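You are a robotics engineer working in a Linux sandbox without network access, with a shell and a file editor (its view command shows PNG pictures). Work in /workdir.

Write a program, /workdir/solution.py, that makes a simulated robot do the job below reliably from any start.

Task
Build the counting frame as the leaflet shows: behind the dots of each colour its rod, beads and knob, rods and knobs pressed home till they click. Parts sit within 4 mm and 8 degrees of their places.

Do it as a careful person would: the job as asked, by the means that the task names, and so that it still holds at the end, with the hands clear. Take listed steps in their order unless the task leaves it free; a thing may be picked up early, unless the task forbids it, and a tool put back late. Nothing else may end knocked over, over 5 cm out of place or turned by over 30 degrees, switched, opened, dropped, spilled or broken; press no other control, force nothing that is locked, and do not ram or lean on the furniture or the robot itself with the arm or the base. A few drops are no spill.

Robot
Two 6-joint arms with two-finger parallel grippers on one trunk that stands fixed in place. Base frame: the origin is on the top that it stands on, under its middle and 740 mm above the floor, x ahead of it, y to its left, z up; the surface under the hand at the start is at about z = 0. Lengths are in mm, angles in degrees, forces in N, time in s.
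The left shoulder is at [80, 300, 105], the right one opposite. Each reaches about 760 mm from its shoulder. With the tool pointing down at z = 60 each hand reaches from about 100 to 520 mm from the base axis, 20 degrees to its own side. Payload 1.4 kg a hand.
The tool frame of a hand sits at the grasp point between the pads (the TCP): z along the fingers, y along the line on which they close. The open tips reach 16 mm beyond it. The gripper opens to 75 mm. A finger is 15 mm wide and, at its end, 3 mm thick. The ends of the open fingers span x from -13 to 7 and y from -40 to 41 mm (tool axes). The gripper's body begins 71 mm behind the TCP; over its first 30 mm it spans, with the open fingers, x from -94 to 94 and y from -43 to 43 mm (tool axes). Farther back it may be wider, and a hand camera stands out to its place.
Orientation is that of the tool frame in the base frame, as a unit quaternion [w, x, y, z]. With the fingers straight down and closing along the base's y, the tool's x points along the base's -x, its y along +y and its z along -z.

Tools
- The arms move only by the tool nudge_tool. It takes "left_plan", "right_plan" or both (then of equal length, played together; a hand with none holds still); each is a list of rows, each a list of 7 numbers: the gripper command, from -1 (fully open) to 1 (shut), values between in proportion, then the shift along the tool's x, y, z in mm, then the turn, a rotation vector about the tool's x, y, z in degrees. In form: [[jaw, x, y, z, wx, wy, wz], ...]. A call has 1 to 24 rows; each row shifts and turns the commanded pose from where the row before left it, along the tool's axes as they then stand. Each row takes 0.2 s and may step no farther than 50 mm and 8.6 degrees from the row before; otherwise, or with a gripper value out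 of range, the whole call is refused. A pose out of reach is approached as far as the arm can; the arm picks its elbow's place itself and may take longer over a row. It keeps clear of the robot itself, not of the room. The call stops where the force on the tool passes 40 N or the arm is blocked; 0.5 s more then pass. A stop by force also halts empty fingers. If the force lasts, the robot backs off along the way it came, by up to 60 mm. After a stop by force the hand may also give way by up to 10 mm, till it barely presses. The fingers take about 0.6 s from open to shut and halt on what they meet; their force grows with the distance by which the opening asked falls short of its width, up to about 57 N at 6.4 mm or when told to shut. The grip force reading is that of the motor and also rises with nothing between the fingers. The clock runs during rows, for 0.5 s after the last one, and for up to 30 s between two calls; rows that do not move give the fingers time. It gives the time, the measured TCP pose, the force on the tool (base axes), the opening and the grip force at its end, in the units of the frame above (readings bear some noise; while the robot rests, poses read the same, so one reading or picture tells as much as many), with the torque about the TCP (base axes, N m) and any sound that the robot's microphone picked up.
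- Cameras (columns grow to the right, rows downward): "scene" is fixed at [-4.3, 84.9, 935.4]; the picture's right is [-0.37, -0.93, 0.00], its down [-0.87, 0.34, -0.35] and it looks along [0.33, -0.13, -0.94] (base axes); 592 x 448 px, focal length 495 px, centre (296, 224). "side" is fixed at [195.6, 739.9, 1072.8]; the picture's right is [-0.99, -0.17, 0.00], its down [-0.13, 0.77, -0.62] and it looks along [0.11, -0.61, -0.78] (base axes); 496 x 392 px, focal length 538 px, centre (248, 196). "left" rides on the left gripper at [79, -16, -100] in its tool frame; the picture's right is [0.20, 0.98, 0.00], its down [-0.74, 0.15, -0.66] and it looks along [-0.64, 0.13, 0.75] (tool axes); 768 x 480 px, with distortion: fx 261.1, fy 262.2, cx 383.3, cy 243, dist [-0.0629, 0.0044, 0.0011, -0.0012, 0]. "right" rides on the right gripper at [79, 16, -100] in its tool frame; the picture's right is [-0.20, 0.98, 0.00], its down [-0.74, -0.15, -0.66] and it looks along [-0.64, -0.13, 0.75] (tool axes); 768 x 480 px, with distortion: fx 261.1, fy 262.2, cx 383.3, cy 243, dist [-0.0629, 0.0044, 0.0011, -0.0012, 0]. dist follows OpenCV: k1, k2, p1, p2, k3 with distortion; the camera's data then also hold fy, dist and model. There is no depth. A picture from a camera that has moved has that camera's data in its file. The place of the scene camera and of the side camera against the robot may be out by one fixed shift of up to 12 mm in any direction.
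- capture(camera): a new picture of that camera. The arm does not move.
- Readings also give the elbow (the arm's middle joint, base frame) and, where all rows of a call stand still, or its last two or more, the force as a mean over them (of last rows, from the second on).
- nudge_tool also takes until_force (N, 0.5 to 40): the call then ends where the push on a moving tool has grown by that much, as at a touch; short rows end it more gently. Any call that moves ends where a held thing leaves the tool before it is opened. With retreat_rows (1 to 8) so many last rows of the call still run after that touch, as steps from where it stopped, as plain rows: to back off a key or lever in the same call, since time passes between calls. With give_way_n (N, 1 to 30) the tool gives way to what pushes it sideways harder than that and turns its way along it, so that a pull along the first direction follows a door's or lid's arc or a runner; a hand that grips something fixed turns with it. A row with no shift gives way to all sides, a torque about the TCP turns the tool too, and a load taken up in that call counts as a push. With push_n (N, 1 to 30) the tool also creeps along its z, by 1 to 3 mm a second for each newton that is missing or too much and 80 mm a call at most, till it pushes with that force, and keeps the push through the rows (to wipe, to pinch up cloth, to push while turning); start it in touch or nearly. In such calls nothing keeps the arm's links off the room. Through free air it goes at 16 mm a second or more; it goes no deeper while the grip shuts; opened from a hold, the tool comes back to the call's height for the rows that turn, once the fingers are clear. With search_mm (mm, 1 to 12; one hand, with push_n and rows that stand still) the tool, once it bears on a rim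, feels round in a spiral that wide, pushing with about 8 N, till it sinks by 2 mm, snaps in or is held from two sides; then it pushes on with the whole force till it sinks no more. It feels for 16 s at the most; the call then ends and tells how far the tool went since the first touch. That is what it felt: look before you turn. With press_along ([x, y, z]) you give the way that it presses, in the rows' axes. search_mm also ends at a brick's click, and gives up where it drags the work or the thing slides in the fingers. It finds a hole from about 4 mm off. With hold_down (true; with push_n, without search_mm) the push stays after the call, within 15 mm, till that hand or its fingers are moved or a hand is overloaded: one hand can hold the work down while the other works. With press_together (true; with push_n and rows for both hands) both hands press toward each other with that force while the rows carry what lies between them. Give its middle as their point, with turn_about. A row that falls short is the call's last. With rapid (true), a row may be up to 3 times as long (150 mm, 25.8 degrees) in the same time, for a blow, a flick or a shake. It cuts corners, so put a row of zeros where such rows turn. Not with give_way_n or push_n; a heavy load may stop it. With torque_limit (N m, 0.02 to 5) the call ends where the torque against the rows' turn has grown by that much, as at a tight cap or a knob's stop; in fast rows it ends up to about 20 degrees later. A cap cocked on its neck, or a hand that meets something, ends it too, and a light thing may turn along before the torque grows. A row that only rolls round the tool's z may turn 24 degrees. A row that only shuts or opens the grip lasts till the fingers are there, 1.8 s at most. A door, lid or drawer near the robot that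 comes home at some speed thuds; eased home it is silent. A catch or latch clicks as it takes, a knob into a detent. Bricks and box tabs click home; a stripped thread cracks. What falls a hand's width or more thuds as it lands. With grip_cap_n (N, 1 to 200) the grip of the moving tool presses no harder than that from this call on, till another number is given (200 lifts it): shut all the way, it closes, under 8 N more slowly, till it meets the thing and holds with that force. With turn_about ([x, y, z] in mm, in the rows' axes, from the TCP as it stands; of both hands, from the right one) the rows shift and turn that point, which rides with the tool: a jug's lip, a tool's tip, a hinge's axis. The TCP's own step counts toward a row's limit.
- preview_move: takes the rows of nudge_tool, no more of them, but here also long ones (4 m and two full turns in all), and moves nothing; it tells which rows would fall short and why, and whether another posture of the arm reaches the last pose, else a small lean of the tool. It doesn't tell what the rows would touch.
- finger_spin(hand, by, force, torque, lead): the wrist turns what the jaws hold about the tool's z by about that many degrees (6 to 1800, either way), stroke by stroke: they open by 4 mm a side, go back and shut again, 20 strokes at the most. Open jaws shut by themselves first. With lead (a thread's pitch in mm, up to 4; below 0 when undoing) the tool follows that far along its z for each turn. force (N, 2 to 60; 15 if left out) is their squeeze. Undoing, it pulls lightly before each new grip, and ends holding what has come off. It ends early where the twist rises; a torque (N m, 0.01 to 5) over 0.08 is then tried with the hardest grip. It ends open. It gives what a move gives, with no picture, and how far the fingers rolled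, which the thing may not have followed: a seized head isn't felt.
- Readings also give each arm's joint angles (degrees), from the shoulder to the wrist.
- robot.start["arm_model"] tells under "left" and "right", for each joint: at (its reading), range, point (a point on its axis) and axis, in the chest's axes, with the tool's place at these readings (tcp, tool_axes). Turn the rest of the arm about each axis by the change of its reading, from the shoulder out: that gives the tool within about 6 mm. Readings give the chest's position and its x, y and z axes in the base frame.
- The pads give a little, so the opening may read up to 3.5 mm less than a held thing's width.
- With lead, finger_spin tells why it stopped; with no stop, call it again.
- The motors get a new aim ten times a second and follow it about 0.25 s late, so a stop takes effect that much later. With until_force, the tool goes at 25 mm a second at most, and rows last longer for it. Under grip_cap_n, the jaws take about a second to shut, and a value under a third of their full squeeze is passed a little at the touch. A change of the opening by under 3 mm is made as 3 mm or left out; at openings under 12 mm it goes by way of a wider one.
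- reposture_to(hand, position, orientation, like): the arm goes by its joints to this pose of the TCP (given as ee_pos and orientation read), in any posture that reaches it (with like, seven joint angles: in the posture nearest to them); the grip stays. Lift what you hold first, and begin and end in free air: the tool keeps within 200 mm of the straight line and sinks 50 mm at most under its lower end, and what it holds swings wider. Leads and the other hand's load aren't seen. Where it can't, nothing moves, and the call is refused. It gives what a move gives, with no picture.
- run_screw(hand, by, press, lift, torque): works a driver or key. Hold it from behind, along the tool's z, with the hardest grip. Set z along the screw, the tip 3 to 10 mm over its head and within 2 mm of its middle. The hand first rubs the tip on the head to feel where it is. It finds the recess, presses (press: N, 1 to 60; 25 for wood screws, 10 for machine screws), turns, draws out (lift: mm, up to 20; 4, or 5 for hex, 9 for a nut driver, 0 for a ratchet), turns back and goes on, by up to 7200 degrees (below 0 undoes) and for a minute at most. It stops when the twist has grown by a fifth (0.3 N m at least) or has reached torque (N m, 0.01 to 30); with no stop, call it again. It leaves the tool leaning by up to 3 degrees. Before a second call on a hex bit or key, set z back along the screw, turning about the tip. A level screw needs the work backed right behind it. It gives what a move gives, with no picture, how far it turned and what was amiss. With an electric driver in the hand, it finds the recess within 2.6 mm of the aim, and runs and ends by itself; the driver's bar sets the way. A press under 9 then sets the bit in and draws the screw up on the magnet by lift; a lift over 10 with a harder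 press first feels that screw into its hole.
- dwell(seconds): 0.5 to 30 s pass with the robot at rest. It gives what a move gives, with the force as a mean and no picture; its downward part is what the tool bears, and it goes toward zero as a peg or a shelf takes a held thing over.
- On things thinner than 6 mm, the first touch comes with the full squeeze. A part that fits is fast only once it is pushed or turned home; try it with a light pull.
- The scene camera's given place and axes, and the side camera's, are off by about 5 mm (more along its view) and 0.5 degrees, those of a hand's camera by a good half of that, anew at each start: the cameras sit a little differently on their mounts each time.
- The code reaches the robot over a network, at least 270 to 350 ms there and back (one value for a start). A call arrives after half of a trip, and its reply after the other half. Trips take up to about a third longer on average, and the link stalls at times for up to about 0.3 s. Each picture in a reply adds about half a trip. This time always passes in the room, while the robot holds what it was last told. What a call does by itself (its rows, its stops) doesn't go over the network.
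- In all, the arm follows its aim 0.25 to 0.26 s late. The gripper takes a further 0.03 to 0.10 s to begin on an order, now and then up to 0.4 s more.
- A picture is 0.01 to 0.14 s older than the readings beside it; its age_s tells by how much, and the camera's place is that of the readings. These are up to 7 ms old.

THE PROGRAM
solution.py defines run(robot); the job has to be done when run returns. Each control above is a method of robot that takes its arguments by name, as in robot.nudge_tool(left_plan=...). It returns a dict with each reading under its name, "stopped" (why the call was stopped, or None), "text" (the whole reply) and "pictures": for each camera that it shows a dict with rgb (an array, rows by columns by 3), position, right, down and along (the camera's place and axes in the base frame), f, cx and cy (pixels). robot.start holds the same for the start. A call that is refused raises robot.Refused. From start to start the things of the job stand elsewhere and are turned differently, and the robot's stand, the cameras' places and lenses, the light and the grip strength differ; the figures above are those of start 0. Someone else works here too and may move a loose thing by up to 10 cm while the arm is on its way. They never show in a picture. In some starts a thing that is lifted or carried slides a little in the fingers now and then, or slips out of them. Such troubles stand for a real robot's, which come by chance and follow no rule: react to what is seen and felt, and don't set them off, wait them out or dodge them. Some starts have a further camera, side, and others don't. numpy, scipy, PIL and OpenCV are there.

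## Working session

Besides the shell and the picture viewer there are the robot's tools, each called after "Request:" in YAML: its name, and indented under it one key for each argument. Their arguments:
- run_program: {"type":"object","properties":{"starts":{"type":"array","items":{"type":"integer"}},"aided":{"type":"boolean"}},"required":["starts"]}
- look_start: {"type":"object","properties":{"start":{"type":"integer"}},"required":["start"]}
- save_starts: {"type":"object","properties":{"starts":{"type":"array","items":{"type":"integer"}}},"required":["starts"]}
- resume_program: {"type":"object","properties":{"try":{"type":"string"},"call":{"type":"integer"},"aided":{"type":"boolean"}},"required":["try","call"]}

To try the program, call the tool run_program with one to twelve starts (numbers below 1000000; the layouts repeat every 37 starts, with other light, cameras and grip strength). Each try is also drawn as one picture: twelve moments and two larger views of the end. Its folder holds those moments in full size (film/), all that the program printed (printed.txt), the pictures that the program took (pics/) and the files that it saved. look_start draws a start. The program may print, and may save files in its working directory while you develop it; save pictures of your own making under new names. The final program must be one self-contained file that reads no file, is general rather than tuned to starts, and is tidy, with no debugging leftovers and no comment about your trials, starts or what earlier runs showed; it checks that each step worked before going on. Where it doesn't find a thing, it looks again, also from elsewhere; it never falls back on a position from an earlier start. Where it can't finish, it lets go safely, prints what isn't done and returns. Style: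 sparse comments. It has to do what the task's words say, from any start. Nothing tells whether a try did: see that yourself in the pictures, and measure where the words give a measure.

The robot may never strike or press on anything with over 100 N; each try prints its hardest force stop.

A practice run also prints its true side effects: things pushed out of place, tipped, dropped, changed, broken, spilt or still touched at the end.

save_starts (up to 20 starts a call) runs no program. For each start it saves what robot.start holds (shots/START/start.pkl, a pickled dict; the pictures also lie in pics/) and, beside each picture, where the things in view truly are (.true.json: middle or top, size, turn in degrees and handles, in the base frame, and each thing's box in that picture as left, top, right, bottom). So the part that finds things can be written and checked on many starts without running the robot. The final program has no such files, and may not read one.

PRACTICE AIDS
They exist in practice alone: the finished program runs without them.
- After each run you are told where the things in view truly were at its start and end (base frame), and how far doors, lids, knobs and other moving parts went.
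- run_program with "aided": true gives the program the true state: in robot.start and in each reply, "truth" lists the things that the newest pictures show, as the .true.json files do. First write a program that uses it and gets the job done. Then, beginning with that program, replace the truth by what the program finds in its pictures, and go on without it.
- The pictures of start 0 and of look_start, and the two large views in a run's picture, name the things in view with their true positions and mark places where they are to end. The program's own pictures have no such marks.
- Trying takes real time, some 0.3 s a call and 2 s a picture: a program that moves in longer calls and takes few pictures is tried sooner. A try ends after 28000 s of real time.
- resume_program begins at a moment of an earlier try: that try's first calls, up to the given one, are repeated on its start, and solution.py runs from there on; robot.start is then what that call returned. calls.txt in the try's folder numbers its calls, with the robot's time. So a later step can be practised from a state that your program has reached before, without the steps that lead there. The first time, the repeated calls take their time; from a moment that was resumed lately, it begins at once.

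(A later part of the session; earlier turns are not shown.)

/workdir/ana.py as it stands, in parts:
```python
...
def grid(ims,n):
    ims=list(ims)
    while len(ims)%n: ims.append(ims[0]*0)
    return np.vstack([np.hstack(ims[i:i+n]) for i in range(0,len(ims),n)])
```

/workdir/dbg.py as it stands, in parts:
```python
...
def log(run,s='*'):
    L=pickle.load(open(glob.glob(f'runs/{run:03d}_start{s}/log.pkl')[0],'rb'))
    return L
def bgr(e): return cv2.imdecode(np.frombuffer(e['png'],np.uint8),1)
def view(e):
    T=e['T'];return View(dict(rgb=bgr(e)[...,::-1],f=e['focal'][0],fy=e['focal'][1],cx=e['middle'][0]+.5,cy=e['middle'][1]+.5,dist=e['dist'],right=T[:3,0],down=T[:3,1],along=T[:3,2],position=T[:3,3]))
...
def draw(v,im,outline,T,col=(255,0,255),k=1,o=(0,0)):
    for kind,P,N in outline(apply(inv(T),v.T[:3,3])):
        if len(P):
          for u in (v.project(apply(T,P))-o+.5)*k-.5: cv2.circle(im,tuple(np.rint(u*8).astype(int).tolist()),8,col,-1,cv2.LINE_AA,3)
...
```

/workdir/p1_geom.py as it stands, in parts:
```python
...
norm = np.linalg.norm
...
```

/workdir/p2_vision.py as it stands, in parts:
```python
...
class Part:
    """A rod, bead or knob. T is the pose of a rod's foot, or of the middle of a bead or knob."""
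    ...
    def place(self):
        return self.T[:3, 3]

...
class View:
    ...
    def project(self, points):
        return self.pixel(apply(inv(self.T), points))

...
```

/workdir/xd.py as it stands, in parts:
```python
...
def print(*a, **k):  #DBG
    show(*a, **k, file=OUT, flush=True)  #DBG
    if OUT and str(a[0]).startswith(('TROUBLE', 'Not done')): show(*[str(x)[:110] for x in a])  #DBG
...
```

Request:
run_program:
  starts: [9,10,11,12,14,15,16,19]

```text
start 9: the program ran to its end; ended at 1310 s after 487 calls; force stops 0; side effects: count rod green is still touched; picture: runs/030_start9/film.png
truly, at the start (base frame, mm): counting frame base middle [287.0, -241.0, 18.0], turned -32.0 degrees; red dough bead middle [360.0, 65.0, 22.0], turned 78.0 degrees; yellow dough bead middle [168.0, -457.0, 22.0], turned 130.0 degrees; yellow dough bead middle [216.0, 93.0, 22.0], turned -94.0 degrees; green dough bead middle [288.0, 76.0, 22.0], turned 172.0 degrees; green dough bead middle [433.0, 47.0, 22.0], turned -47.0 degrees; green dough bead middle [162.0, -536.0, 22.0], turned 99.0 degrees; blue dough bead middle [195.0, 13.0, 22.0], turned -141.0 degrees; blue dough bead middle [271.0, -6.0, 22.0], turned 0.0 degrees; blue dough bead middle [413.0, -32.0, 22.0], turned 141.0 degrees; blue dough bead middle [341.0, -16.0, 22.0], turned -78.0 degrees; red rod middle [371.0, -547.0, 43.0], turned -97.0 degrees; red knob middle [233.0, -546.0, 20.0], turned -97.0 degrees; yellow rod middle [383.0, -452.0, 60.0], turned -97.0 degrees; yellow knob middle [310.0, -475.0, 20.0], turned -97.0 degrees; green rod middle [365.0, -594.0, 77.0], turned -97.0 degrees
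truly, at the end (base frame, mm): counting frame base middle [287.0, -241.0, 18.0], turned -32.0 degrees; red dough bead middle [360.0, 65.0, 22.0], turned 78.0 degrees; yellow dough bead middle [168.0, -457.0, 22.0], turned 130.0 degrees; yellow dough bead middle [216.0, 93.0, 22.0], turned -94.0 degrees; green dough bead middle [288.0, 76.0, 22.0], turned 172.0 degrees; green dough bead middle [433.0, 47.0, 22.0], turned -47.0 degrees; green dough bead middle [163.0, -535.0, 22.0], turned 99.0 degrees; blue dough bead middle [195.0, 13.0, 22.0], turned -141.0 degrees; blue dough bead middle [271.0, -6.0, 22.0], turned 0.0 degrees; blue dough bead middle [413.0, -32.0, 22.0], turned 141.0 degrees; blue dough bead middle [341.0, -16.0, 22.0], turned -78.0 degrees; red rod middle [372.0, -546.0, 43.0], turned -97.0 degrees; red knob middle [234.0, -545.0, 20.0], turned -97.0 degrees; yellow rod middle [383.0, -451.0, 60.0], turned -97.0 degrees; yellow knob middle [310.0, -474.0, 20.0], turned -97.0 degrees; green rod middle [321.0, -292.0, 162.0], turned 56.0 degrees
TROUBLE the green rod does not find its way in 689.1 62
TROUBLE the green rod does not find its way in 955.1 104
TROUBLE the green rod does not find its way in 1221.6 146
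TROUBLE the green rod is not in its place 1309.5 154
Not done the green rod is not in its place

start 10: the program ran to its end; ended at 1657 s after 616 calls; force stops 0; side effects: count bead green2 is still touched; picture: runs/030_start10/film.png
truly, at the start (base frame, mm): counting frame base middle [363.0, -129.0, 18.0], turned 88.0 degrees; red dough bead middle [359.0, 191.0, 22.0], turned 89.0 degrees; yellow dough bead middle [189.0, -367.0, 22.0], turned 137.0 degrees; yellow dough bead middle [213.0, 191.0, 22.0], turned -83.0 degrees; green dough bead middle [287.0, 188.0, 22.0], turned -177.0 degrees; green dough bead middle [434.0, 188.0, 22.0], turned -36.0 degrees; green dough bead middle [193.0, -446.0, 22.0], turned 106.0 degrees; blue dough bead middle [208.0, 108.0, 22.0], turned -130.0 degrees; blue dough bead middle [286.0, 105.0, 22.0], turned 11.0 degrees; blue dough bead middle [430.0, 106.0, 22.0], turned 152.0 degrees; blue dough bead middle [357.0, 108.0, 22.0], turned -67.0 degrees; red rod middle [402.0, -431.0, 43.0], turned -90.0 degrees; red knob middle [265.0, -447.0, 20.0], turned -90.0 degrees; yellow rod middle [402.0, -335.0, 60.0], turned -90.0 degrees; yellow knob middle [332.0, -367.0, 20.0], turned -90.0 degrees; green rod middle [402.0, -479.0, 77.0], turned -90.0 degrees
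truly, at the end (base frame, mm): counting frame base middle [362.0, -128.0, 18.0], turned 88.0 degrees; red dough bead middle [351.0, -232.0, 53.0], turned 49.0 degrees; yellow dough bead middle [354.0, -163.0, 53.0], turned 164.0 degrees; yellow dough bead middle [354.0, -163.0, 87.0], turned -37.0 degrees; green dough bead middle [356.0, -93.0, 87.0], turned 139.0 degrees; green dough bead middle [360.0, -104.0, 181.0], turned -98.0 degrees; green dough bead middle [355.0, -93.0, 53.0], turned 177.0 degrees; blue dough bead middle [208.0, 108.0, 22.0], turned -130.0 degrees; blue dough bead middle [286.0, 105.0, 22.0], turned 11.0 degrees; blue dough bead middle [430.0, 106.0, 22.0], turned 152.0 degrees; blue dough bead middle [357.0, 108.0, 22.0], turned -67.0 degrees; red rod middle [351.0, -233.0, 52.0], turned -54.0 degrees; red knob middle [265.0, -447.0, 20.0], turned -90.0 degrees; yellow rod middle [354.0, -163.0, 69.0], turned -140.0 degrees; yellow knob middle [332.0, -367.0, 20.0], turned -90.0 degrees; green rod middle [356.0, -93.0, 86.0], turned 13.0 degrees
TROUBLE something keeps the fingers from the red bead 665.5 51
TROUBLE something keeps the fingers from the green bead 1042.8 112
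TROUBLE the left arm cannot reach there 1246.4 140
TROUBLE the green bead does not go on its rod 1410.7 161
TROUBLE something keeps the fingers from the green bead 1528.9 176
TROUBLE the green bead does not go on its rod 1657.3 195
Not done the green bead does not go on its rod

start 11: the program ran to its end; ended at 1821 s after 725 calls; force stops 0; side effects: none; picture: runs/030_start11/film.png
truly, at the start (base frame, mm): counting frame base middle [294.0, -188.0, 18.0], turned 161.0 degrees; red dough bead middle [295.0, 75.0, 22.0], turned 90.0 degrees; yellow dough bead middle [214.0, -373.0, 22.0], turned 127.0 degrees; yellow dough bead middle [148.0, 74.0, 22.0], turned -82.0 degrees; green dough bead middle [222.0, 71.0, 22.0], turned -176.0 degrees; green dough bead middle [370.0, 72.0, 22.0], turned -35.0 degrees; green dough bead middle [204.0, -451.0, 22.0], turned 96.0 degrees; blue dough bead middle [144.0, -9.0, 22.0], turned -129.0 degrees; blue dough bead middle [222.0, -12.0, 22.0], turned 12.0 degrees; blue dough bead middle [366.0, -10.0, 22.0], turned 153.0 degrees; blue dough bead middle [293.0, -8.0, 22.0], turned -66.0 degrees; red rod middle [413.0, -473.0, 43.0], turned -100.0 degrees; red knob middle [275.0, -465.0, 20.0], turned -100.0 degrees; yellow rod middle [430.0, -379.0, 60.0], turned -100.0 degrees; yellow knob middle [355.0, -398.0, 20.0], turned -100.0 degrees; green rod middle [404.0, -521.0, 77.0], turned -100.0 degrees
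truly, at the end (base frame, mm): counting frame base middle [295.0, -188.0, 18.0], turned 161.0 degrees; red dough bead middle [391.0, -229.0, 53.0], turned 108.0 degrees; yellow dough bead middle [326.0, -206.0, 53.0], turned -164.0 degrees; yellow dough bead middle [325.0, -206.0, 87.0], turned -61.0 degrees; green dough bead middle [259.0, -183.0, 87.0], turned -176.0 degrees; green dough bead middle [258.0, -184.0, 121.0], turned -34.0 degrees; green dough bead middle [259.0, -183.0, 53.0], turned 173.0 degrees; blue dough bead middle [192.0, -162.0, 155.0], turned 92.0 degrees; blue dough bead middle [193.0, -161.0, 87.0], turned -15.0 degrees; blue dough bead middle [193.0, -160.0, 121.0], turned 165.0 degrees; blue dough bead middle [192.0, -161.0, 53.0], turned -88.0 degrees; red rod middle [392.0, -228.0, 52.0], turned -61.0 degrees; red knob middle [392.0, -228.0, 89.0], turned -49.0 degrees; yellow rod middle [325.0, -206.0, 69.0], turned -80.0 degrees; yellow knob middle [325.0, -206.0, 123.0], turned -60.0 degrees; green rod middle [259.0, -184.0, 86.0], turned 49.0 degrees
TROUBLE the blue bead does not go on its rod 1091.8 127
TROUBLE the blue bead does not go on its rod 1289.9 158

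start 12: the program ran to its end; ended at 1856 s after 743 calls; force stops 0; side effects: count bead yellow2 broken; picture: runs/030_start12/film.png
truly, at the start (base frame, mm): counting frame base middle [268.0, -151.0, 18.0], turned -159.0 degrees; red dough bead middle [314.0, 146.0, 22.0], turned 96.0 degrees; yellow dough bead middle [271.0, -346.0, 22.0], turned 133.0 degrees; yellow dough bead middle [169.0, 128.0, 22.0], turned -76.0 degrees; green dough bead middle [243.0, 134.0, 22.0], turned -170.0 degrees; green dough bead middle [389.0, 152.0, 22.0], turned -29.0 degrees; green dough bead middle [270.0, -425.0, 22.0], turned 102.0 degrees; blue dough bead middle [174.0, 45.0, 22.0], turned -123.0 degrees; blue dough bead middle [252.0, 51.0, 22.0], turned 18.0 degrees; blue dough bead middle [395.0, 71.0, 22.0], turned 159.0 degrees; blue dough bead middle [322.0, 63.0, 22.0], turned -60.0 degrees; red rod middle [479.0, -423.0, 43.0], turned -94.0 degrees; red knob middle [342.0, -431.0, 20.0], turned -94.0 degrees; yellow rod middle [485.0, -327.0, 60.0], turned -94.0 degrees; yellow knob middle [413.0, -355.0, 20.0], turned -94.0 degrees; green rod middle [476.0, -471.0, 77.0], turned -94.0 degrees
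truly, at the end (base frame, mm): counting frame base middle [268.0, -151.0, 18.0], turned -159.0 degrees; red dough bead middle [368.0, -121.0, 53.0], turned 46.0 degrees; yellow dough bead middle [304.0, -145.0, 53.0], turned -156.0 degrees; yellow dough bead middle [304.0, -145.0, 87.0], turned -79.0 degrees; green dough bead middle [238.0, -169.0, 87.0], turned 171.0 degrees; green dough bead middle [238.0, -170.0, 121.0], turned -84.0 degrees; green dough bead middle [238.0, -171.0, 53.0], turned -175.0 degrees; blue dough bead middle [174.0, -195.0, 121.0], turned -89.0 degrees; blue dough bead middle [171.0, -195.0, 53.0], turned -14.0 degrees; blue dough bead middle [174.0, -195.0, 155.0], turned 91.0 degrees; blue dough bead middle [173.0, -195.0, 87.0], turned -88.0 degrees; red rod middle [369.0, -121.0, 52.0], turned -24.0 degrees; red knob middle [369.0, -121.0, 89.0], turned -33.0 degrees; yellow rod middle [304.0, -145.0, 69.0], turned -44.0 degrees; yellow knob middle [304.0, -145.0, 123.0], turned -49.0 degrees; green rod middle [238.0, -170.0, 86.0], turned 76.0 degrees
TROUBLE the right arm was stopped: stopped in row 4 (right hand): the held thing left the tool; the commanded pose is  1173.7 140
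TROUBLE something keeps the fingers from the blue bead 1351.2 165
TROUBLE something keeps the fingers from the blue bead 1445.5 177

start 14: the program ran to its end; ended at 2530 s after 1031 calls; force stops 0; side effects: count bead blue1 broken; count knob blue is still touched; picture: runs/030_start14/film.png
truly, at the start (base frame, mm): counting frame base middle [273.0, -15.0, 18.0], turned -169.0 degrees; red dough bead middle [387.0, 297.0, 22.0], turned 90.0 degrees; yellow dough bead middle [212.0, -287.0, 22.0], turned 137.0 degrees; yellow dough bead middle [241.0, 295.0, 22.0], turned -82.0 degrees; green dough bead middle [315.0, 293.0, 22.0], turned -176.0 degrees; green dough bead middle [462.0, 294.0, 22.0], turned -35.0 degrees; green dough bead middle [216.0, -366.0, 22.0], turned 106.0 degrees; blue dough bead middle [237.0, 213.0, 22.0], turned -129.0 degrees; blue dough bead middle [315.0, 210.0, 22.0], turned 12.0 degrees; blue dough bead middle [459.0, 213.0, 22.0], turned 153.0 degrees; blue dough bead middle [385.0, 214.0, 22.0], turned -66.0 degrees; red rod middle [425.0, -353.0, 43.0], turned -90.0 degrees; red knob middle [288.0, -368.0, 20.0], turned -90.0 degrees; yellow rod middle [425.0, -257.0, 60.0], turned -90.0 degrees; yellow knob middle [355.0, -288.0, 20.0], turned -90.0 degrees; green rod middle [425.0, -399.0, 77.0], turned -90.0 degrees
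truly, at the end (base frame, mm): counting frame base middle [272.0, -15.0, 18.0], turned -169.0 degrees; red dough bead middle [377.0, -2.0, 53.0], turned 56.0 degrees; yellow dough bead middle [308.0, -15.0, 53.0], turned -154.0 degrees; yellow dough bead middle [309.0, -15.0, 87.0], turned -123.0 degrees; green dough bead middle [240.0, -28.0, 87.0], turned 111.0 degrees; green dough bead middle [240.0, -28.0, 53.0], turned -115.0 degrees; green dough bead middle [239.0, -29.0, 121.0], turned -127.0 degrees; blue dough bead middle [171.0, -42.0, 152.0], turned 174.0 degrees; blue dough bead middle [171.0, -42.0, 53.0], turned -45.0 degrees; blue dough bead middle [171.0, -41.0, 87.0], turned 98.0 degrees; blue dough bead middle [170.0, -41.0, 120.0], turned -124.0 degrees; red knob middle [377.0, -1.0, 89.0], turned -50.0 degrees; yellow rod middle [308.0, -15.0, 69.0], turned -51.0 degrees; yellow knob middle [308.0, -15.0, 123.0], turned -41.0 degrees; green rod middle [240.0, -28.0, 86.0], turned 71.0 degrees; green knob middle [240.0, -28.0, 157.0], turned -30.0 degrees
TROUBLE the blue knob is not in its place 1659.4 200
TROUBLE the blue knob does not find its way in 1942.2 254
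TROUBLE the blue knob does not find its way in 2239.1 308
TROUBLE the blue knob does not find its way in 2529.9 362
Not done the blue knob does not find its way in

start 15: the program ran to its end; ended at 1623 s after 619 calls; force stops 0; side effects: none; picture: runs/030_start15/film.png
truly, at the start (base frame, mm): counting frame base middle [244.0, -105.0, 18.0], turned -172.0 degrees; red dough bead middle [390.0, 172.0, 22.0], turned 87.0 degrees; yellow dough bead middle [249.0, -266.0, 22.0], turned 135.0 degrees; yellow dough bead middle [244.0, 178.0, 22.0], turned -85.0 degrees; green dough bead middle [317.0, 172.0, 22.0], turned -179.0 degrees; green dough bead middle [465.0, 165.0, 22.0], turned -38.0 degrees; green dough bead middle [250.0, -345.0, 22.0], turned 104.0 degrees; blue dough bead middle [235.0, 95.0, 22.0], turned -132.0 degrees; blue dough bead middle [313.0, 89.0, 22.0], turned 9.0 degrees; blue dough bead middle [457.0, 84.0, 22.0], turned 150.0 degrees; blue dough bead middle [384.0, 89.0, 22.0], turned -69.0 degrees; red rod middle [459.0, -338.0, 43.0], turned -92.0 degrees; red knob middle [322.0, -349.0, 20.0], turned -92.0 degrees; yellow rod middle [463.0, -242.0, 60.0], turned -92.0 degrees; yellow knob middle [392.0, -271.0, 20.0], turned -92.0 degrees; green rod middle [457.0, -386.0, 77.0], turned -92.0 degrees
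truly, at the end (base frame, mm): counting frame base middle [258.0, -55.0, 18.0], turned -172.0 degrees; red dough bead middle [362.0, -48.0, 53.0], turned 85.0 degrees; yellow dough bead middle [293.0, -58.0, 53.0], turned -177.0 degrees; yellow dough bead middle [293.0, -57.0, 87.0], turned -116.0 degrees; green dough bead middle [224.0, -66.0, 87.0], turned -169.0 degrees; green dough bead middle [224.0, -66.0, 121.0], turned -45.0 degrees; green dough bead middle [225.0, -67.0, 53.0], turned 175.0 degrees; blue dough bead middle [155.0, -75.0, 155.0], turned 160.0 degrees; blue dough bead middle [154.0, -76.0, 53.0], turned -36.0 degrees; blue dough bead middle [155.0, -77.0, 87.0], turned 103.0 degrees; blue dough bead middle [155.0, -75.0, 121.0], turned -127.0 degrees; red rod middle [363.0, -48.0, 52.0], turned -52.0 degrees; red knob middle [363.0, -48.0, 89.0], turned -41.0 degrees; yellow rod middle [293.0, -58.0, 69.0], turned -63.0 degrees; yellow knob middle [293.0, -58.0, 123.0], turned -53.0 degrees; green rod middle [224.0, -67.0, 86.0], turned -53.0 degrees

start 16: the program ran to its end; ended at 2082 s after 811 calls; force stops 0; side effects: none; picture: runs/030_start16/film.png
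truly, at the start (base frame, mm): counting frame base middle [226.0, -38.0, 18.0], turned -22.0 degrees; red dough bead middle [359.0, 271.0, 22.0], turned 80.0 degrees; yellow dough bead middle [182.0, -288.0, 22.0], turned 139.0 degrees; yellow dough bead middle [214.0, 294.0, 22.0], turned -92.0 degrees; green dough bead middle [286.0, 279.0, 22.0], turned 174.0 degrees; green dough bead middle [432.0, 255.0, 22.0], turned -45.0 degrees; green dough bead middle [189.0, -367.0, 22.0], turned 108.0 degrees; blue dough bead middle [196.0, 214.0, 22.0], turned -139.0 degrees; blue dough bead middle [272.0, 197.0, 22.0], turned 2.0 degrees; blue dough bead middle [415.0, 176.0, 22.0], turned 143.0 degrees; blue dough bead middle [343.0, 189.0, 22.0], turned -76.0 degrees; red rod middle [397.0, -344.0, 43.0], turned -88.0 degrees; red knob middle [261.0, -365.0, 20.0], turned -88.0 degrees; yellow rod middle [394.0, -248.0, 60.0], turned -88.0 degrees; yellow knob middle [325.0, -283.0, 20.0], turned -88.0 degrees; green rod middle [399.0, -392.0, 77.0], turned -88.0 degrees
truly, at the end (base frame, mm): counting frame base middle [226.0, -38.0, 18.0], turned -22.0 degrees; red dough bead middle [131.0, 7.0, 53.0], turned -50.0 degrees; yellow dough bead middle [196.0, -19.0, 87.0], turned -92.0 degrees; yellow dough bead middle [196.0, -18.0, 53.0], turned 128.0 degrees; green dough bead middle [260.0, -44.0, 87.0], turned 143.0 degrees; green dough bead middle [261.0, -44.0, 53.0], turned -65.0 degrees; green dough bead middle [260.0, -45.0, 121.0], turned -126.0 degrees; blue dough bead middle [327.0, -70.0, 154.0], turned 171.0 degrees; blue dough bead middle [326.0, -71.0, 53.0], turned -19.0 degrees; blue dough bead middle [327.0, -70.0, 87.0], turned 118.0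 degrees; blue dough bead middle [327.0, -70.0, 121.0], turned -92.0 degrees; red rod middle [131.0, 7.0, 52.0], turned 1.0 degrees; red knob middle [131.0, 7.0, 89.0], turned -18.0 degrees; yellow rod middle [196.0, -18.0, 69.0], turned 12.0 degrees; yellow knob middle [196.0, -18.0, 123.0], turned -17.0 degrees; green rod middle [261.0, -44.0, 86.0], turned 20.0 degrees
TROUBLE something keeps the fingers from the blue bead 1154.7 123
TROUBLE something keeps the fingers from the blue bead 1264.5 138
TROUBLE the blue bead does not go on its rod 1594.1 187

start 19: the program ran to its end; ended at 2298 s after 895 calls; force stops 0; side effects: count knob blue is still touched; picture: runs/030_start19/film.png
truly, at the start (base frame, mm): counting frame base middle [365.0, -32.0, 18.0], turned -102.0 degrees; red dough bead middle [415.0, 289.0, 22.0], turned 90.0 degrees; yellow dough bead middle [253.0, -277.0, 22.0], turned 137.0 degrees; yellow dough bead middle [268.0, 287.0, 22.0], turned -82.0 degrees; green dough bead middle [342.0, 285.0, 22.0], turned -176.0 degrees; green dough bead middle [490.0, 286.0, 22.0], turned -35.0 degrees; green dough bead middle [257.0, -356.0, 22.0], turned 106.0 degrees; blue dough bead middle [264.0, 204.0, 22.0], turned -129.0 degrees; blue dough bead middle [343.0, 202.0, 22.0], turned 12.0 degrees; blue dough bead middle [487.0, 205.0, 22.0], turned 153.0 degrees; blue dough bead middle [413.0, 206.0, 22.0], turned -66.0 degrees; red rod middle [465.0, -342.0, 43.0], turned -90.0 degrees; red knob middle [328.0, -357.0, 20.0], turned -90.0 degrees; yellow rod middle [466.0, -246.0, 60.0], turned -90.0 degrees; yellow knob middle [396.0, -278.0, 20.0], turned -90.0 degrees; green knob middle [331.0, -280.0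, 20.0], turned -90.0 degrees
truly, at the end (base frame, mm): counting frame base middle [365.0, -32.0, 18.0], turned -102.0 degrees; red dough bead middle [393.0, 70.0, 53.0], turned 31.0 degrees; yellow dough bead middle [379.0, 0.0, 53.0], turned -143.0 degrees; yellow dough bead middle [379.0, 1.0, 87.0], turned -172.0 degrees; green dough bead middle [364.0, -67.0, 121.0], turned 119.0 degrees; green dough bead middle [364.0, -68.0, 87.0], turned -115.0 degrees; green dough bead middle [364.0, -68.0, 53.0], turned -108.0 degrees; blue dough bead middle [349.0, -136.0, 87.0], turned -124.0 degrees; blue dough bead middle [350.0, -136.0, 53.0], turned 1.0 degrees; blue dough bead middle [351.0, -136.0, 155.0], turned 126.0 degrees; blue dough bead middle [350.0, -136.0, 121.0], turned -68.0 degrees; red rod middle [394.0, 70.0, 52.0], turned -20.0 degrees; red knob middle [394.0, 70.0, 89.0], turned -30.0 degrees; yellow rod middle [379.0, 1.0, 69.0], turned -41.0 degrees; yellow knob middle [379.0, 1.0, 123.0], turned -50.0 degrees; green rod middle [364.0, -67.0, 86.0], turned -40.0 degrees
TROUBLE the fingers missed the blue knob 1752.7 207
TROUBLE something keeps the fingers from the blue knob 1855.3 222
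TROUBLE the blue knob is not where it was 1953.6 234
TROUBLE the blue knob does not find its way in 2298.1 295
Not done the blue knob does not find its way in
```

```bash
cd /workdir; for d in runs/030_start*; do echo -n "$d: "; grep -E "^==|END|touch|TROUBLE" $d/debug.txt 2>/dev/null | awk '/^==/{printf " | %s", substr($3,1,1)} /touch/{printf " t"} /TROUBLE/{printf " !"} /END/{printf "%s", ($NF=="IN"?"+":"-")} END{print ""}'; done; awk '/^== green rod/{f=1} f' runs/030_start9/debug.txt | head -48 | cut -c1-140
```

```text
runs/030_start10:  | r t+ | r t+ | r t+ | r t+ | b ! | b | b | b | b | b ! | b | b ! | b ! | b ! | b !
runs/030_start11:  | r t+ | r t+ | r t+ | r t+ | b | b | b | b | b | b | b | b ! | b | b ! | b | b | k t+ | k t+ | k t+ | k t+
runs/030_start12:  | r t+ | r t+ | r t+ | r t+ | b | b | b | b | b | b | b | b | b ! | b | b ! | b ! | b | k t+ | k t+ | k t+ | k t+
runs/030_start14:  | r t+ | r t+ | r t+ | r t+ | b | b | b | b | b | b | b | b | b | b | k t+ | k t+ | k t+ | k t+ ! | k t- t- t- t- t- t- t- t- ! | k t- t- t- t- t- t- t- t- ! | k t- t- t- t- t- t- t- t- !
runs/030_start15:  | r t+ | r t+ | r t+ | r t+ | b | b | b | b | b | b | b | b | b | b | k t+ | k t+ | k t+ | k t+
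runs/030_start16:  | r t+ | r t+ | r t+ | r t+ | b | b | b | b | b | b | b ! | b ! | b | b | b | b ! | b | k t- t+ | k t+ | k t+ | k t+
runs/030_start19:  | r t+ | r t+ | r t+ | r t+ | b | b | b | b | b | b | b | b | b | b | b | b | k t+ | k t+ | k t+ | k ! | k ! | k ! | k | k t- t- t- t- t- t- t- t- !
runs/030_start9:  | r t+ | r t- t- t- t- t- t- t- t- ! t- t- t- t- t- t- t- t- ! t- t- t- t- t- t- t- t- ! t+ !
== green rod right burden 8 tilt 45  414.6 [ 374.2 -592.     9. ]
  seen [ 1.3 -1.9  4.5] 0.95 1.0 [-1.1 -0.4]
  seen [-0.3 -0.1  0.8] 0.94 1.0 [-0.5  0.7]
shut [58.8  0.6 61.6] p [ 374.9 -592.6   99.5] F [3.5, -2.4, 0.4] w 10.7 g 52.6
  held [ 1.9  0.4 -3.1] 2.3973387454178954
  fit burden 0 yaw 10 [ 12.5 -38.5 130.9  48.1  -2.5  -1.1]
  hover [-4.1  1.8  3.5]
  hover [0.6 0.3 0.5]
  touch [-0.1 -1.5 -1.3] level 0.0 F [-2.4, -0.7, -2.4]
  slid [ 2.9 -0.1 -7.2] F [-5.2, -3.1, -3.8]
  END rod [ 10.6   0.2 -12.8] F [0.3, 0.2, 1.9] --
  hover [-4.  -1.  -2.5]
  hover [-3.2  0.6  1.7]
  touch [0.9 0.4 0. ] level -3.550783714721888 F [-3.3, 0.4, -1.6]
  slid [ 7.6  0.1 -4. ] F [-3.4, 0.2, -2.2]
  END rod [19.3 -0.7 -9.8] F [3.5, -1.7, 4.7] --
  hover [-10.4   0.3  -1.5]
  hover [-3.  -1.1  0.4]
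  touch [ 0.7  1.6 -0.2] level -4.3229779825640255 F [-2.8, -1.6, -2.2]
  slid [ 6.9  0.8 -2.2] F [-3.8, 0.4, -0.4]
  END rod [ 15.   -1.2 -12.5] F [0.7, -0.5, 4.7] --
  hover [-6.5 -0.4  2.1]
  hover [0.2 0.1 0.6]
  touch [0.8 0.8 0. ] level -2.9783506249486464 F [-2.4, -2.4, -2.1]
  slid [ 5.8 -0.7 -4.9] F [-3.6, 0.7, -2.7]
  END rod [18.2 -1.2 -9.4] F [0.2, -0.1, 5.2] --
  hover [-8.9 -1.1  2.7]
  hover [ 1.7  0.4 -2.3]
  touch [-1.2 -0.5  0. ] level -2.5397268177657892 F [-3.0, 0.0, -2.1]
  slid [ 5.7 -0.7 -5.2] F [-2.9, -1.3, -2.0]
  END rod [17.5 -1.5 -9.5] F [-1.9, -0.1, 5.0] --
  hover [-8.7  0.4  1.9]
  hover [ 0.7 -0.8  0.5]
  touch [-0.6 -0.8  0. ] level -2.7675909430564474 F [-2.4, 0.4, -2.3]
  slid [ 4.4 -0.6 -5.2] F [-4.8, -2.1, -0.9]
  END rod [18.3 -1.5 -9.4] F [-0.6, 0.3, 4.7] --
  hover [-0.6 -1.   0.4]
  hover [-0.5  0.8  0.1]
  touch [ 3.  -1.4  0. ] level -1.1563459854640712 F [-2.2, -0.1, -1.6]
  slid [ 7.6  0.1 -4.1] F [-3.2, -2.1, -0.7]
  END rod [19.1 -1.9 -8.3] F [2.7, -1.3, 1.8] --
  hover [-0.1  0.6  1.4]
  hover [ 0.9  0.4 -0.8]
  touch [ 0.2 -3.2  0. ] level -2.06773570413403 F [-3.4, 2.1, -4.2]
  slid [ 6.4  1.5 -2.5] F [-2.5, -1.6, -2.7]
  END rod [19.8 -1.2 -3.9] F [1.8, -1.1, 2.7] --
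TROUBLE the green rod does not find its way in 689.1 62
  board 0 scene 294.0 [ 1.6  0.1 -1.7  0.3 -0.6 -1.6]
```

```bash
cd /workdir && cat t19.py; cat t17.py
```

```text
from dbg import *
import sys
run,s,i0,i1=map(int,sys.argv[1:5]);box=eval(sys.argv[5]) if len(sys.argv)>5 else (180,0,600,340);k=float(sys.argv[6]) if len(sys.argv)>6 else 1.1
L=log(run,s);ims=[]
for i,e in list(enumerate(L))[i0:i1]:
    if bgr(e).shape[1]!=768: continue
    v=view(e);im=crop(e,box,k);m=e['more']
    if e['held'] is not None:
        c,kind=e['tag'].split()[1:3] if len(e['tag'].split())>2 else ('red','bead');p=Part(kind,c,e['tool']@e['held']);draw(v,im,p.outline,p.T,k=k,o=box[:2])
    elif e['what']: p=Part(*e['what']);draw(v,im,p.outline,p.T,k=k,o=box[:2])
    if 'site' in m:
        draw(v,im,lambda eye:board_outline(eye,COLOURS),m['site'],(255,255,0),k=k,o=box[:2])
        if kind!='rod': draw(v,im,lambda eye:peg_outline(c,eye),m['top'],(0,255,255),k=k,o=box[:2])
        print(i,e['time'],e['tag'],'held',twist(inv(m['taken'])@e['held']) if 'taken' in m else '','site',twist(m['site']),'tip',apply(inv(m['top']),p.tip))
    cv2.putText(im,'%d %s'%(i,e['tag']),(4,16),0,.5,(255,0,255),2);ims.append(im)
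cv2.imwrite('v/a.png',grid(ims,int(sys.argv[7]) if len(sys.argv)>7 else 4))
from dbg import *
import sys
np.set_printoptions(precision=1,suppress=True,linewidth=200)
run=int(sys.argv[1]);verbose=sys.argv[2:] 
D={}
for d in sorted(glob.glob(f'runs/{run:03d}_start*/log.pkl')):
    s=int(d.split('start')[1].split('/')[0]);L=pickle.load(open(d,'rb'));name=None
    for e in L:
        tr=e['truth']
        if not tr: continue
        if isinstance(tr,dict): tr=tr['things']
        m=e['more']
        def find(n,near):
            c=[t for t in tr if t['name'].replace('dough ','')==n]
            return min(c,key=lambda t:norm(np.array(t['centre'])-near)) if c else None
        if e['tag'].startswith('part'):
            p=Part(*e['what']);t=find(p.name,p.place)
            if t and p.kind!='rod': D.setdefault('part '+p.kind,[]).append(np.r_[p.place-t['centre'],(e['tool'][:3,3]-t['centre'])[2]])
        if 'top' not in m: continue
        colour,kind=e['tag'].split()[1:3];held=Part(kind,colour,e['tool']@e['held'])
        mid=apply(held.T,rod_length(colour)/2*UP) if kind=='rod' else held.place
        t=find(held.name,mid);b=find('counting frame base',mid)
        if not t or not b: continue
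        if kind=='rod': top_true=apply(flat(*b['centre'][:2],b['yaw']),socket(colour)) if False else None
        r=find(colour+' rod',mid)
        if kind!='rod' and not r: continue
        if kind=='rod':
            fin=[find2 for e2 in L[::-1] if e2['truth'] for find2 in (e2['truth']['things'] if isinstance(e2['truth'],dict) else e2['truth']) if find2['name']==held.name][0]
            top_true=np.array([*fin['centre'][:2],36.])
        else: top_true=np.array([*r['centre'][:2],rod_top(colour)[2]])
        A=m['E'][:3,:3]
        true=(np.array(t['centre'])-top_true)@A;est=(mid-m['top'][:3,3])@A;est0=(mid-m['top0'][:3,3])@A
        tilt=angle(e['tool'][:3,2],-UP)
        if norm(true[:2])<25 and true[2]-(rod_length(colour)/2 if kind=='rod' else held.below)<16:
            D.setdefault(e['tag'].split()[0]+' '+kind,[]).append(np.r_[est-true,est0-true,tilt,t['tilt'],s])
            if str(s) in verbose and kind in verbose: print(s,e['time'],e['tag'],'true',true,'err',est-true,'tilt %.0f'%tilt,t['tilt'],'w',e['width'])
for k,v in D.items():
    v=np.array(v);print(k,len(v),'mean',v.mean(0),'sd',v.std(0),'max',abs(v).max(0)[:3])
pickle.dump(D,open('v/D.pkl','wb'))
```

```bash
cd /workdir && python3 - <<'E'
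from dbg import *
L=log(30,9)
for i,e in enumerate(L[:40]): print(i,e['time'],e['tag'],end=' | ')
E
python3 t19.py 30 9 20 32 "(200,0,600,300)" 1.1 4 | cut -c1-200
```

```text
0 28.0 scene | 1 147.8 scene | 2 147.8 side | 3 156.7 survey | 4 162.7 survey | 5 181.6 survey | 6 196.2 survey | 7 206.6 survey | 8 219.2 survey | 9 353.7 part blue rod 0.97 0.77 | 10 357.3 part blue rod 0.95 1.00 | 11 366.7 held blue rod 0.96 1.00 | 12 375.7 held blue rod 0.92 1.00 | 13 380.1 held blue rod 0.92 1.00 | 14 382.9 held blue rod 0.92 1.00 | 15 386.3 touch blue rod | 16 389.7 touch blue rod | 17 401.8 touch blue rod | 18 431.9 part green rod 0.95 1.00 | 19 435.5 part green rod 0.94 1.00 | 20 444.6 held green rod 0.86 1.00 | 21 459.6 held green rod 0.75 1.00 | 22 464.9 held green rod 0.78 1.00 | 23 468.0 held green rod 0.79 1.00 | 24 471.5 touch green rod | 25 475.0 touch green rod | 26 485.9 touch green rod | 27 492.4 held green rod 0.76 1.00 | 28 495.2 held green rod 0.73 1.00 | 29 498.8 touch green rod | 30 502.2 touch green rod | 31 515.5 touch green rod | 32 522.4 held green rod 0.68 1.00 | 33 526.0 held green rod 0.68 1.00 | 34 529.8 touch green rod | 35 533.2 touch green rod | 36 544.5 touch green rod | 37 551.1 held green rod 0.68 1.00 | 38 554.7 held green rod 0.62 1.00 | 39 558.1 touch green rod | 21 459.6 held green rod 0.75 1.00 held [ 1.82 -0.48 -3.41  0.12 -1.27  0.  ] site [ 289.2  -236.16   -0.42    0.07    0.1   -31.14] tip [-35.31 -36.87  23.95]
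22 464.9 held green rod 0.78 1.00 held [-1.63  0.09 -0.56  0.53  1.01 -0.  ] site [ 288.77 -236.25    0.14   -0.02    0.42  -31.09] tip [-6.92 -3.59 15.54]
23 468.0 held green rod 0.79 1.00 held [-1.94  0.13 -0.45  0.55  1.22  0.  ] site [ 288.71 -236.81   -0.11   -0.23    0.28  -31.11] tip [-2.37 -1.65  6.47]
24 471.5 touch green rod held  site [ 288.95 -236.83    0.2    -0.18    0.38  -31.14] tip [ 0.97 -1.21 -1.28]
25 475.0 touch green rod held  site [ 288.84 -236.25    0.13   -0.11    0.18  -31.2 ] tip [ 2.24  1.78 -7.21]
26 485.9 touch green rod held  site [ 288.18 -236.03   -0.2    -0.03    0.47  -31.11] tip [  7.82   7.13 -12.76]
27 492.4 held green rod 0.76 1.00 held [-6.39 -1.19 -4.02 -0.43  4.26  0.  ] site [ 288.76 -236.56   -0.17   -0.14    0.46  -31.12] tip [-1.41 -3.56  5.15]
28 495.2 held green rod 0.73 1.00 held [-9.13 -0.65 -1.81 -0.04  6.13 -0.  ] site [ 288.9  -236.27   -0.01   -0.06    0.48  -31.08] tip [-1.82 -1.88  3.37]
29 498.8 touch green rod held  site [ 288.74 -236.06   -0.03   -0.11    0.37  -31.07] tip [ 3.34  2.68 -3.55]
30 502.2 touch green rod held  site [ 288.77 -236.52    0.2    -0.16    0.31  -31.07] tip [ 8.57  6.78 -7.59]
31 515.5 touch green rod held  site [ 287.81 -236.61   -0.31   -0.21    0.51  -31.09] tip [15.   12.18 -9.79]
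```

View /workdir/v/a.png

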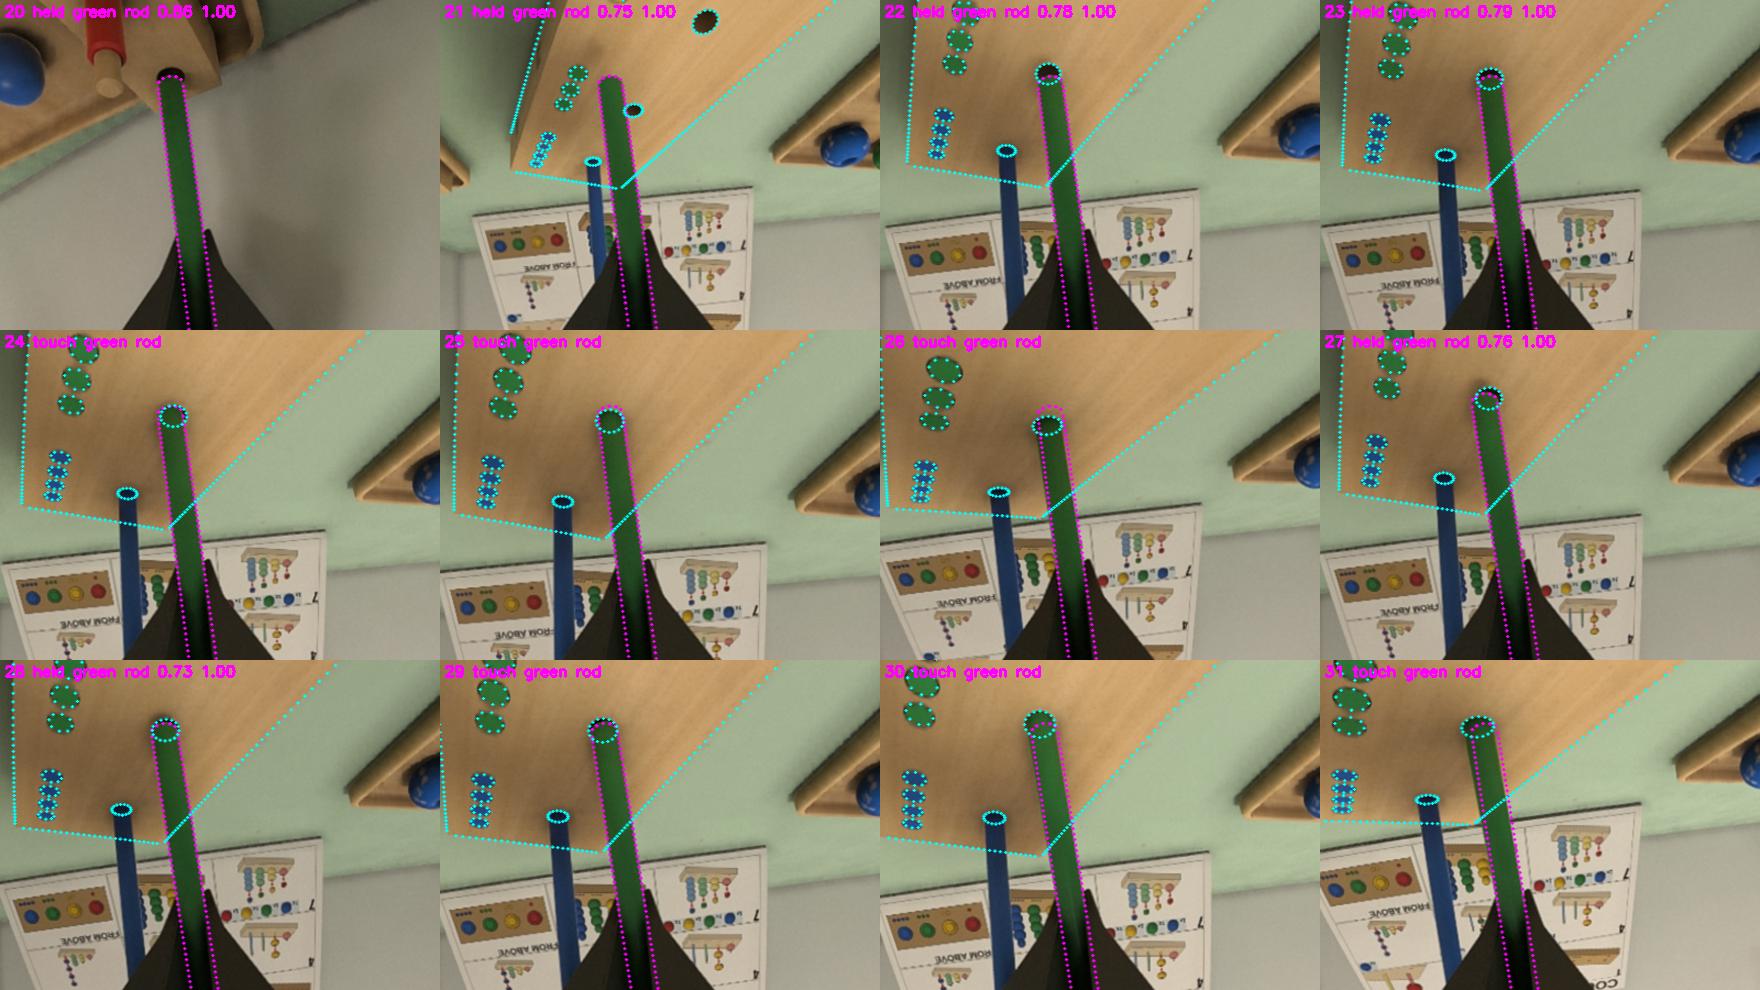

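```bash
cd /workdir && awk '/^== blue knob/{f=1} f' runs/030_start14/debug.txt | head -52 | cut -c1-140; echo; awk '/^== blue knob/{f=1} f' runs/030_start19/debug.txt | head -74 | cut -c1-170
```

```text
== blue knob right burden 2 tilt 15  1554.9 [ 356.  -376.3   19.6]
  seen [ 0.1 -1.4 -3.3] 0.98 1.0 
  seen [ 1.8 -0.5 -1.5] 0.88 1.0 
  seen [ 2.5 -0.6 -0.9] 0.81 1.0 
  seen [ 0.3 -0.1  0.1] 0.85 1.0 
shut [ 1.3 -0.3  7.1] p [ 363.8 -379.6   21.2] F [-0.3, 0.2, 0.2] w 27.7 g 54.4
  held [ 2.5  0.3 -1.2] 3.920365101340028e-06
  peg [ 0. -0.  0.] 0.0 0.0
  fit burden 1 yaw 70 [ 63.1 -15.5  91.8  80.4   2.7   6.4]
  peg [ 0.5 -0.1  0. ] 22.0 22.0
  hover [-2.6  0.9 -2.5]
  peg [0.4 0.1 0.1] 21.0 21.0
  hover [ 1.2 -0.9 -0.5]
  peg [ 0. -0.  0.] 0.0 0.0
  touch [-2.2  0.4 -3.1] level 0.0 F [0.4, -0.9, 0.8]
  peg [-1.  -0.2 -0.3] 17.0 17.0
  slid [ 6.7 -0.3 -4.5] F [-2.6, -3.1, -3.7]
  peg [-0.2 -0.2 -0.1] 16.0 16.0
  END knob [ 6.5 -1.1 -5.5] F [-2.0, -3.8, -1.6] IN
  press 8 0.0 p [182.7 -35.7 204.3] F [0.6, 1.8, 12.6] w 27.7 g 54.2
  press 14 0.0 p [184.6 -31.6 199.4] F [0.4, 2.0, 13.4] w 27.7 g 54.1
  press 20 0.0 p [183.8 -32.  194.7] F [0.2, 2.7, 20.5] w 27.3 g 53.9
  press 20 1.2 p [183.7 -31.5 194.4] F [0.5, 0.9, 19.1] w 27.3 g 54.1
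  press 26 1.0 p [183.  -32.  189.5] F [-0.8, 0.7, 21.8] w 27.3 g 53.4
  press 26 2.0 p [184.5 -27.1 160.7] F [2.5, 3.4, 7.1] w 26.5 g 54.3
  press 33 1.0 p [185.2 -27.1 149.4] F [2.1, 5.5, 7.7] w 26.5 g 53.5
  press 33 2.0 p [184.4 -27.1 148.7] F [3.1, 5.3, 8.2] w 26.5 g 53.5
  peg [ 0.4 -0.3 -0. ] 6.0 6.0
TROUBLE the blue knob is not in its place 1659.4 200
  board 0 scene 252.0 [ 0.6  0.8  0.8  0.7 -0.   0.5]
stock 1 [] rest [('yellow knob', 0.4), ('red knob', 0.4), ('red knob', 0.3)] [ 381.6 -450.6  508. ]
== blue knob right burden 2 tilt 15  1739.5 [ 294.6 -335.5   19.6]
  seen [ 2.6  0.3 -1.2] 1.0 1.0 
  seen [ 0.7 -0.2 -0.1] 0.9 1.0 
  seen [ 0.3 -0.1  1. ] 0.92 1.0 
shut [2.9 0.1 4.7] p [ 299.3 -335.8   23.5] F [-1.6, 1.0, 1.7] w 27.3 g 53.9
  held [ 1.   0.  -1.9] 1.4502910460936408e-06
  peg [ 0. -0.  0.] 0.0 0.0
  fit burden 1 yaw 70 [ 63.6 -16.2  93.   79.2   2.6   6.3]
  peg [ 0.3 -0.5 -0.1] 22.0 24.0
  hover [-0.7  0.2 -2.5]
  peg [ 0.3 -0.5 -0.1] 18.0 20.0
  hover [ 0.4 -0.5 -0.9]
  peg [ 0.3 -0.1  0.1] 12.0 12.0
  touch [-2.6  0.3 -0.3] level 0.0 F [-0.1, -0.8, 3.8]
  peg [ 0.3 -0.4 -0.1] 14.0 14.0
  slid [-1.5  0.5 -0.1] F [-2.3, -5.8, 0.9]
  peg [-0.3 -0.2 -0.1] 12.0 12.0
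  END knob [-1.2  0.4 -0.4] F [-0.1, -3.4, 1.8] --
  peg [-0.1 -0.6 -0.2] 23.0 24.0
  hover [ 0.  -0.2 -0.4]
  peg [ 0.1 -0.6 -0.2] 18.0 21.0

== blue knob right burden 2 tilt 20  1722.2 [ 408.3 -360.3   19.6]
  seen [ 3.3 -0.5 -3.7] 0.98 1.0 
  seen [ 3.  -0.4 -2. ] 0.83 1.0 
  seen [ 4.3 -0.7 -1.4] 0.88 1.0 
  seen [-0.5  0.1  0. ] 0.83 1.0 
  seen [-1.2  0.3  0.6] 0.84 0.94 
  seen [ 1.8 -0.2 -0.7] 0.81 1.0 
shut [ 5.7 -0.3  6.9] p [ 421.7 -362.    20.8] F [2.3, -1.5, -0.3] w 0.0 g 40.4
TROUBLE the fingers missed the blue knob 1752.7 207
  board 0 scene 255.0 [ 1.9  1.4  1.1  1.4 -0.3 -1.1]
stock 1 [] rest [] [ 378.2 -443.   532.1]
== blue knob right burden 24 tilt 20  1821.2 [ 242.7 -341.8   19.6]
  seen [3.  2.  0.4] 0.79 1.0 
  seen [ 4.7  0.9 -2.7] 0.73 1.0 
  seen [ 4.3 -0.1 -1.8] 0.5 1.0 
  seen [ 2.3  0.9 -1.4] 0.56 1.0 
  seen [-3.1  0.8  1.8] 0.65 1.0 
  seen [-0.2 -0.   0.3] 0.71 1.0 
TROUBLE something keeps the fingers from the blue knob 1855.3 222
  board 0 scene 255.0 [ 1.9  1.3  1.2  1.4 -0.3 -1.1]
stock 1 [] rest [('red knob', 0.5), ('red knob', 0.3)] [ 378.2 -443.   532.1]
== blue knob right burden 24 tilt 20  1931.0 [ 243.1 -340.4   19.6]
  seen [ 6.  -3.3 -1.8] 0.73 1.0 
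  seen [ 3.  -1.4 -2.4] 0.67 1.0 
TROUBLE the blue knob is not where it was 1953.6 234
  board 0 scene 255.0 [ 1.9  1.4  1.   1.4 -0.2 -1.1]
stock 1 [] rest [('red knob', 0.4)] [ 378.2 -443.   532.1]
== blue knob right burden 40 tilt 10 via [ 368.8 -362.    19.6] 14.0 2025.8 [ 242.4 -343.5   19.6]
  seen [3.1 3.6 0.7] 0.75 1.0 
  seen [ 1.7 -0.8 -1. ] 0.77 1.0 
  seen [ 2.  -0.7 -1.1] 0.77 1.0 
  seen [ 0.  -0.1  0. ] 0.62 1.0 
  seen [ 0.4  0.4 -0.4] 0.71 1.0 
shut [ 1.9 -0.1 19. ] p [ 249.1 -341.4   37.1] F [-1.7, -0.4, -0.6] w 28.1 g 53.0
  held [ 2.4 -0.6 -0.8] 9.623238169480044e-06
== blue knob right burden 2 tilt 20  2081.1 [ 368.8 -362.    19.6]
  seen [-2.9 -6.2  0.5] 0.9 1.0 
  seen [ 2.6 -0.8 -1.9] 0.85 1.0 
  seen [ 4.3 -1.9 -2.1] 0.71 1.0 
  seen [ 0.5  0.2 -0.3] 0.67 1.0 
shut [ 1.  -0.1  6.4] p [ 373.2 -370.5   22.7] F [-3.1, 0.5, -0.4] w 28.1 g 53.1
  held [ 0.6 -1.4  1.3] 5.524521253572976e-06
  peg [ 0. -0.  0.] 0.0 12.0
  fit burden 0 yaw 30 [29.3 -9.1 88.2 71.9  0.  -0.1]
  peg [ 0.8 -0.3  0.4] 22.0 28.0
  hover [-0.8 -0.4  0.1]
  peg [ 1.1 -0.4  0.5] 21.0 23.0
  hover [ 0.7 -0.2 -0.6]
  peg [ 0.9 -0.2  0.5] 15.0 15.0
  touch [-2.1 -0.3 -1.2] level 0.0 F [0.2, 0.8, 1.5]
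  peg [ 1.1 -0.3  0.5] 20.0 20.0
  slid [ 5.7  1.3 -3.3] F [-3.8, -2.7, -2.2]
  peg [ 1.6 -0.2  0.7] 18.0 19.0
  END knob [ 5.1  2.3 -3.8] F [-5.5, -2.9, -1.9] --
  peg [ 0.9 -0.5  0.4] 22.0 27.0
  hover [ 0.5  0.8 -1.3]
  peg [ 0.8 -0.6  0.3] 21.0 24.0
  hover [ 0.1 -0.3  1.5]
  peg [ 0.9 -0.   0.5] 16.0 16.0
  touch [-2.6 -0.7 -0.6] level -3.109609906044525 F [-1.7, 0.0, 1.5]
  peg [ 1.1 -0.3  0.5] 19.0 19.0
  slid [ 0.3  0.3 -0.5] F [-6.5, -4.2, -1.5]
  peg [ 1.6 -0.2  0.7] 18.0 18.0
  END knob [ 4.6  0.2 -3.8] F [-4.0, -2.5, -0.4] --
  peg [ 0.8 -0.6  0.3] 22.0 28.0
  hover [ 0.6 -0.6 -0.9]
  peg [ 0.7 -0.6  0.3] 22.0 24.0
  hover [-0.3 -1.   1.3]
  peg [ 1.1 -0.   0.6] 16.0 16.0
  touch [-3.  -0.9 -0.5] level -3.0739357548489363 F [-2.7, -2.9, -0.9]
  peg [ 1.1 -0.3  0.5] 20.0 22.0
  slid [ 4.2  1.3 -0.1] F [-3.6, -2.9, -2.3]
  peg [ 1.9 -0.3  0.7] 23.0 23.0
  END knob [ 9.4  1.3 -4.1] F [-4.5, -2.1, -1.6] --
```

```bash
cd /workdir && cat > t22.py <<'E'
from dbg import *
import sys
# close crops round the part: t22.py run pattern s...
run=int(sys.argv[1]);pat=sys.argv[2];ims=[]
for spec in sys.argv[3:]:
    s,_,rng=spec.partition(':');L=log(run,int(s));k=0
    E=[(i,e) for i,e in enumerate(L) if pat in e['tag'] and e['what']]
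    for i,e in (eval('E[%s]'%rng) if rng else E):
        v=view(e);p=Part(*e['what']);u=v.project(p.place[None])[0];h=int(1.5*p.radius*261/norm(p.place-v.T[:3,3]));z=130/h
        x,y=int(u[0])-h,int(u[1])-h;big=cv2.copyMakeBorder(bgr(e),200,200,200,200,0)
        im=cv2.resize(big[y+200:y+200+2*h,x+200:x+200+2*h],None,fx=z,fy=z,interpolation=cv2.INTER_CUBIC)[:260,:260].copy()
        draw(v,im,p.outline,p.T,k=z,o=(x,y));cv2.putText(im,'%s/%d %s'%(s,i,e['tag']),(4,14),0,.42,(255,0,255),1);ims.append(cv2.resize(im,(260,260)))
cv2.imwrite('v/a.png',grid(ims,6))
E
python3 t22.py 30 "blue knob" 19:0:6 14:0:6 15:0:6 16:0:6
```

```text
(no output)
```

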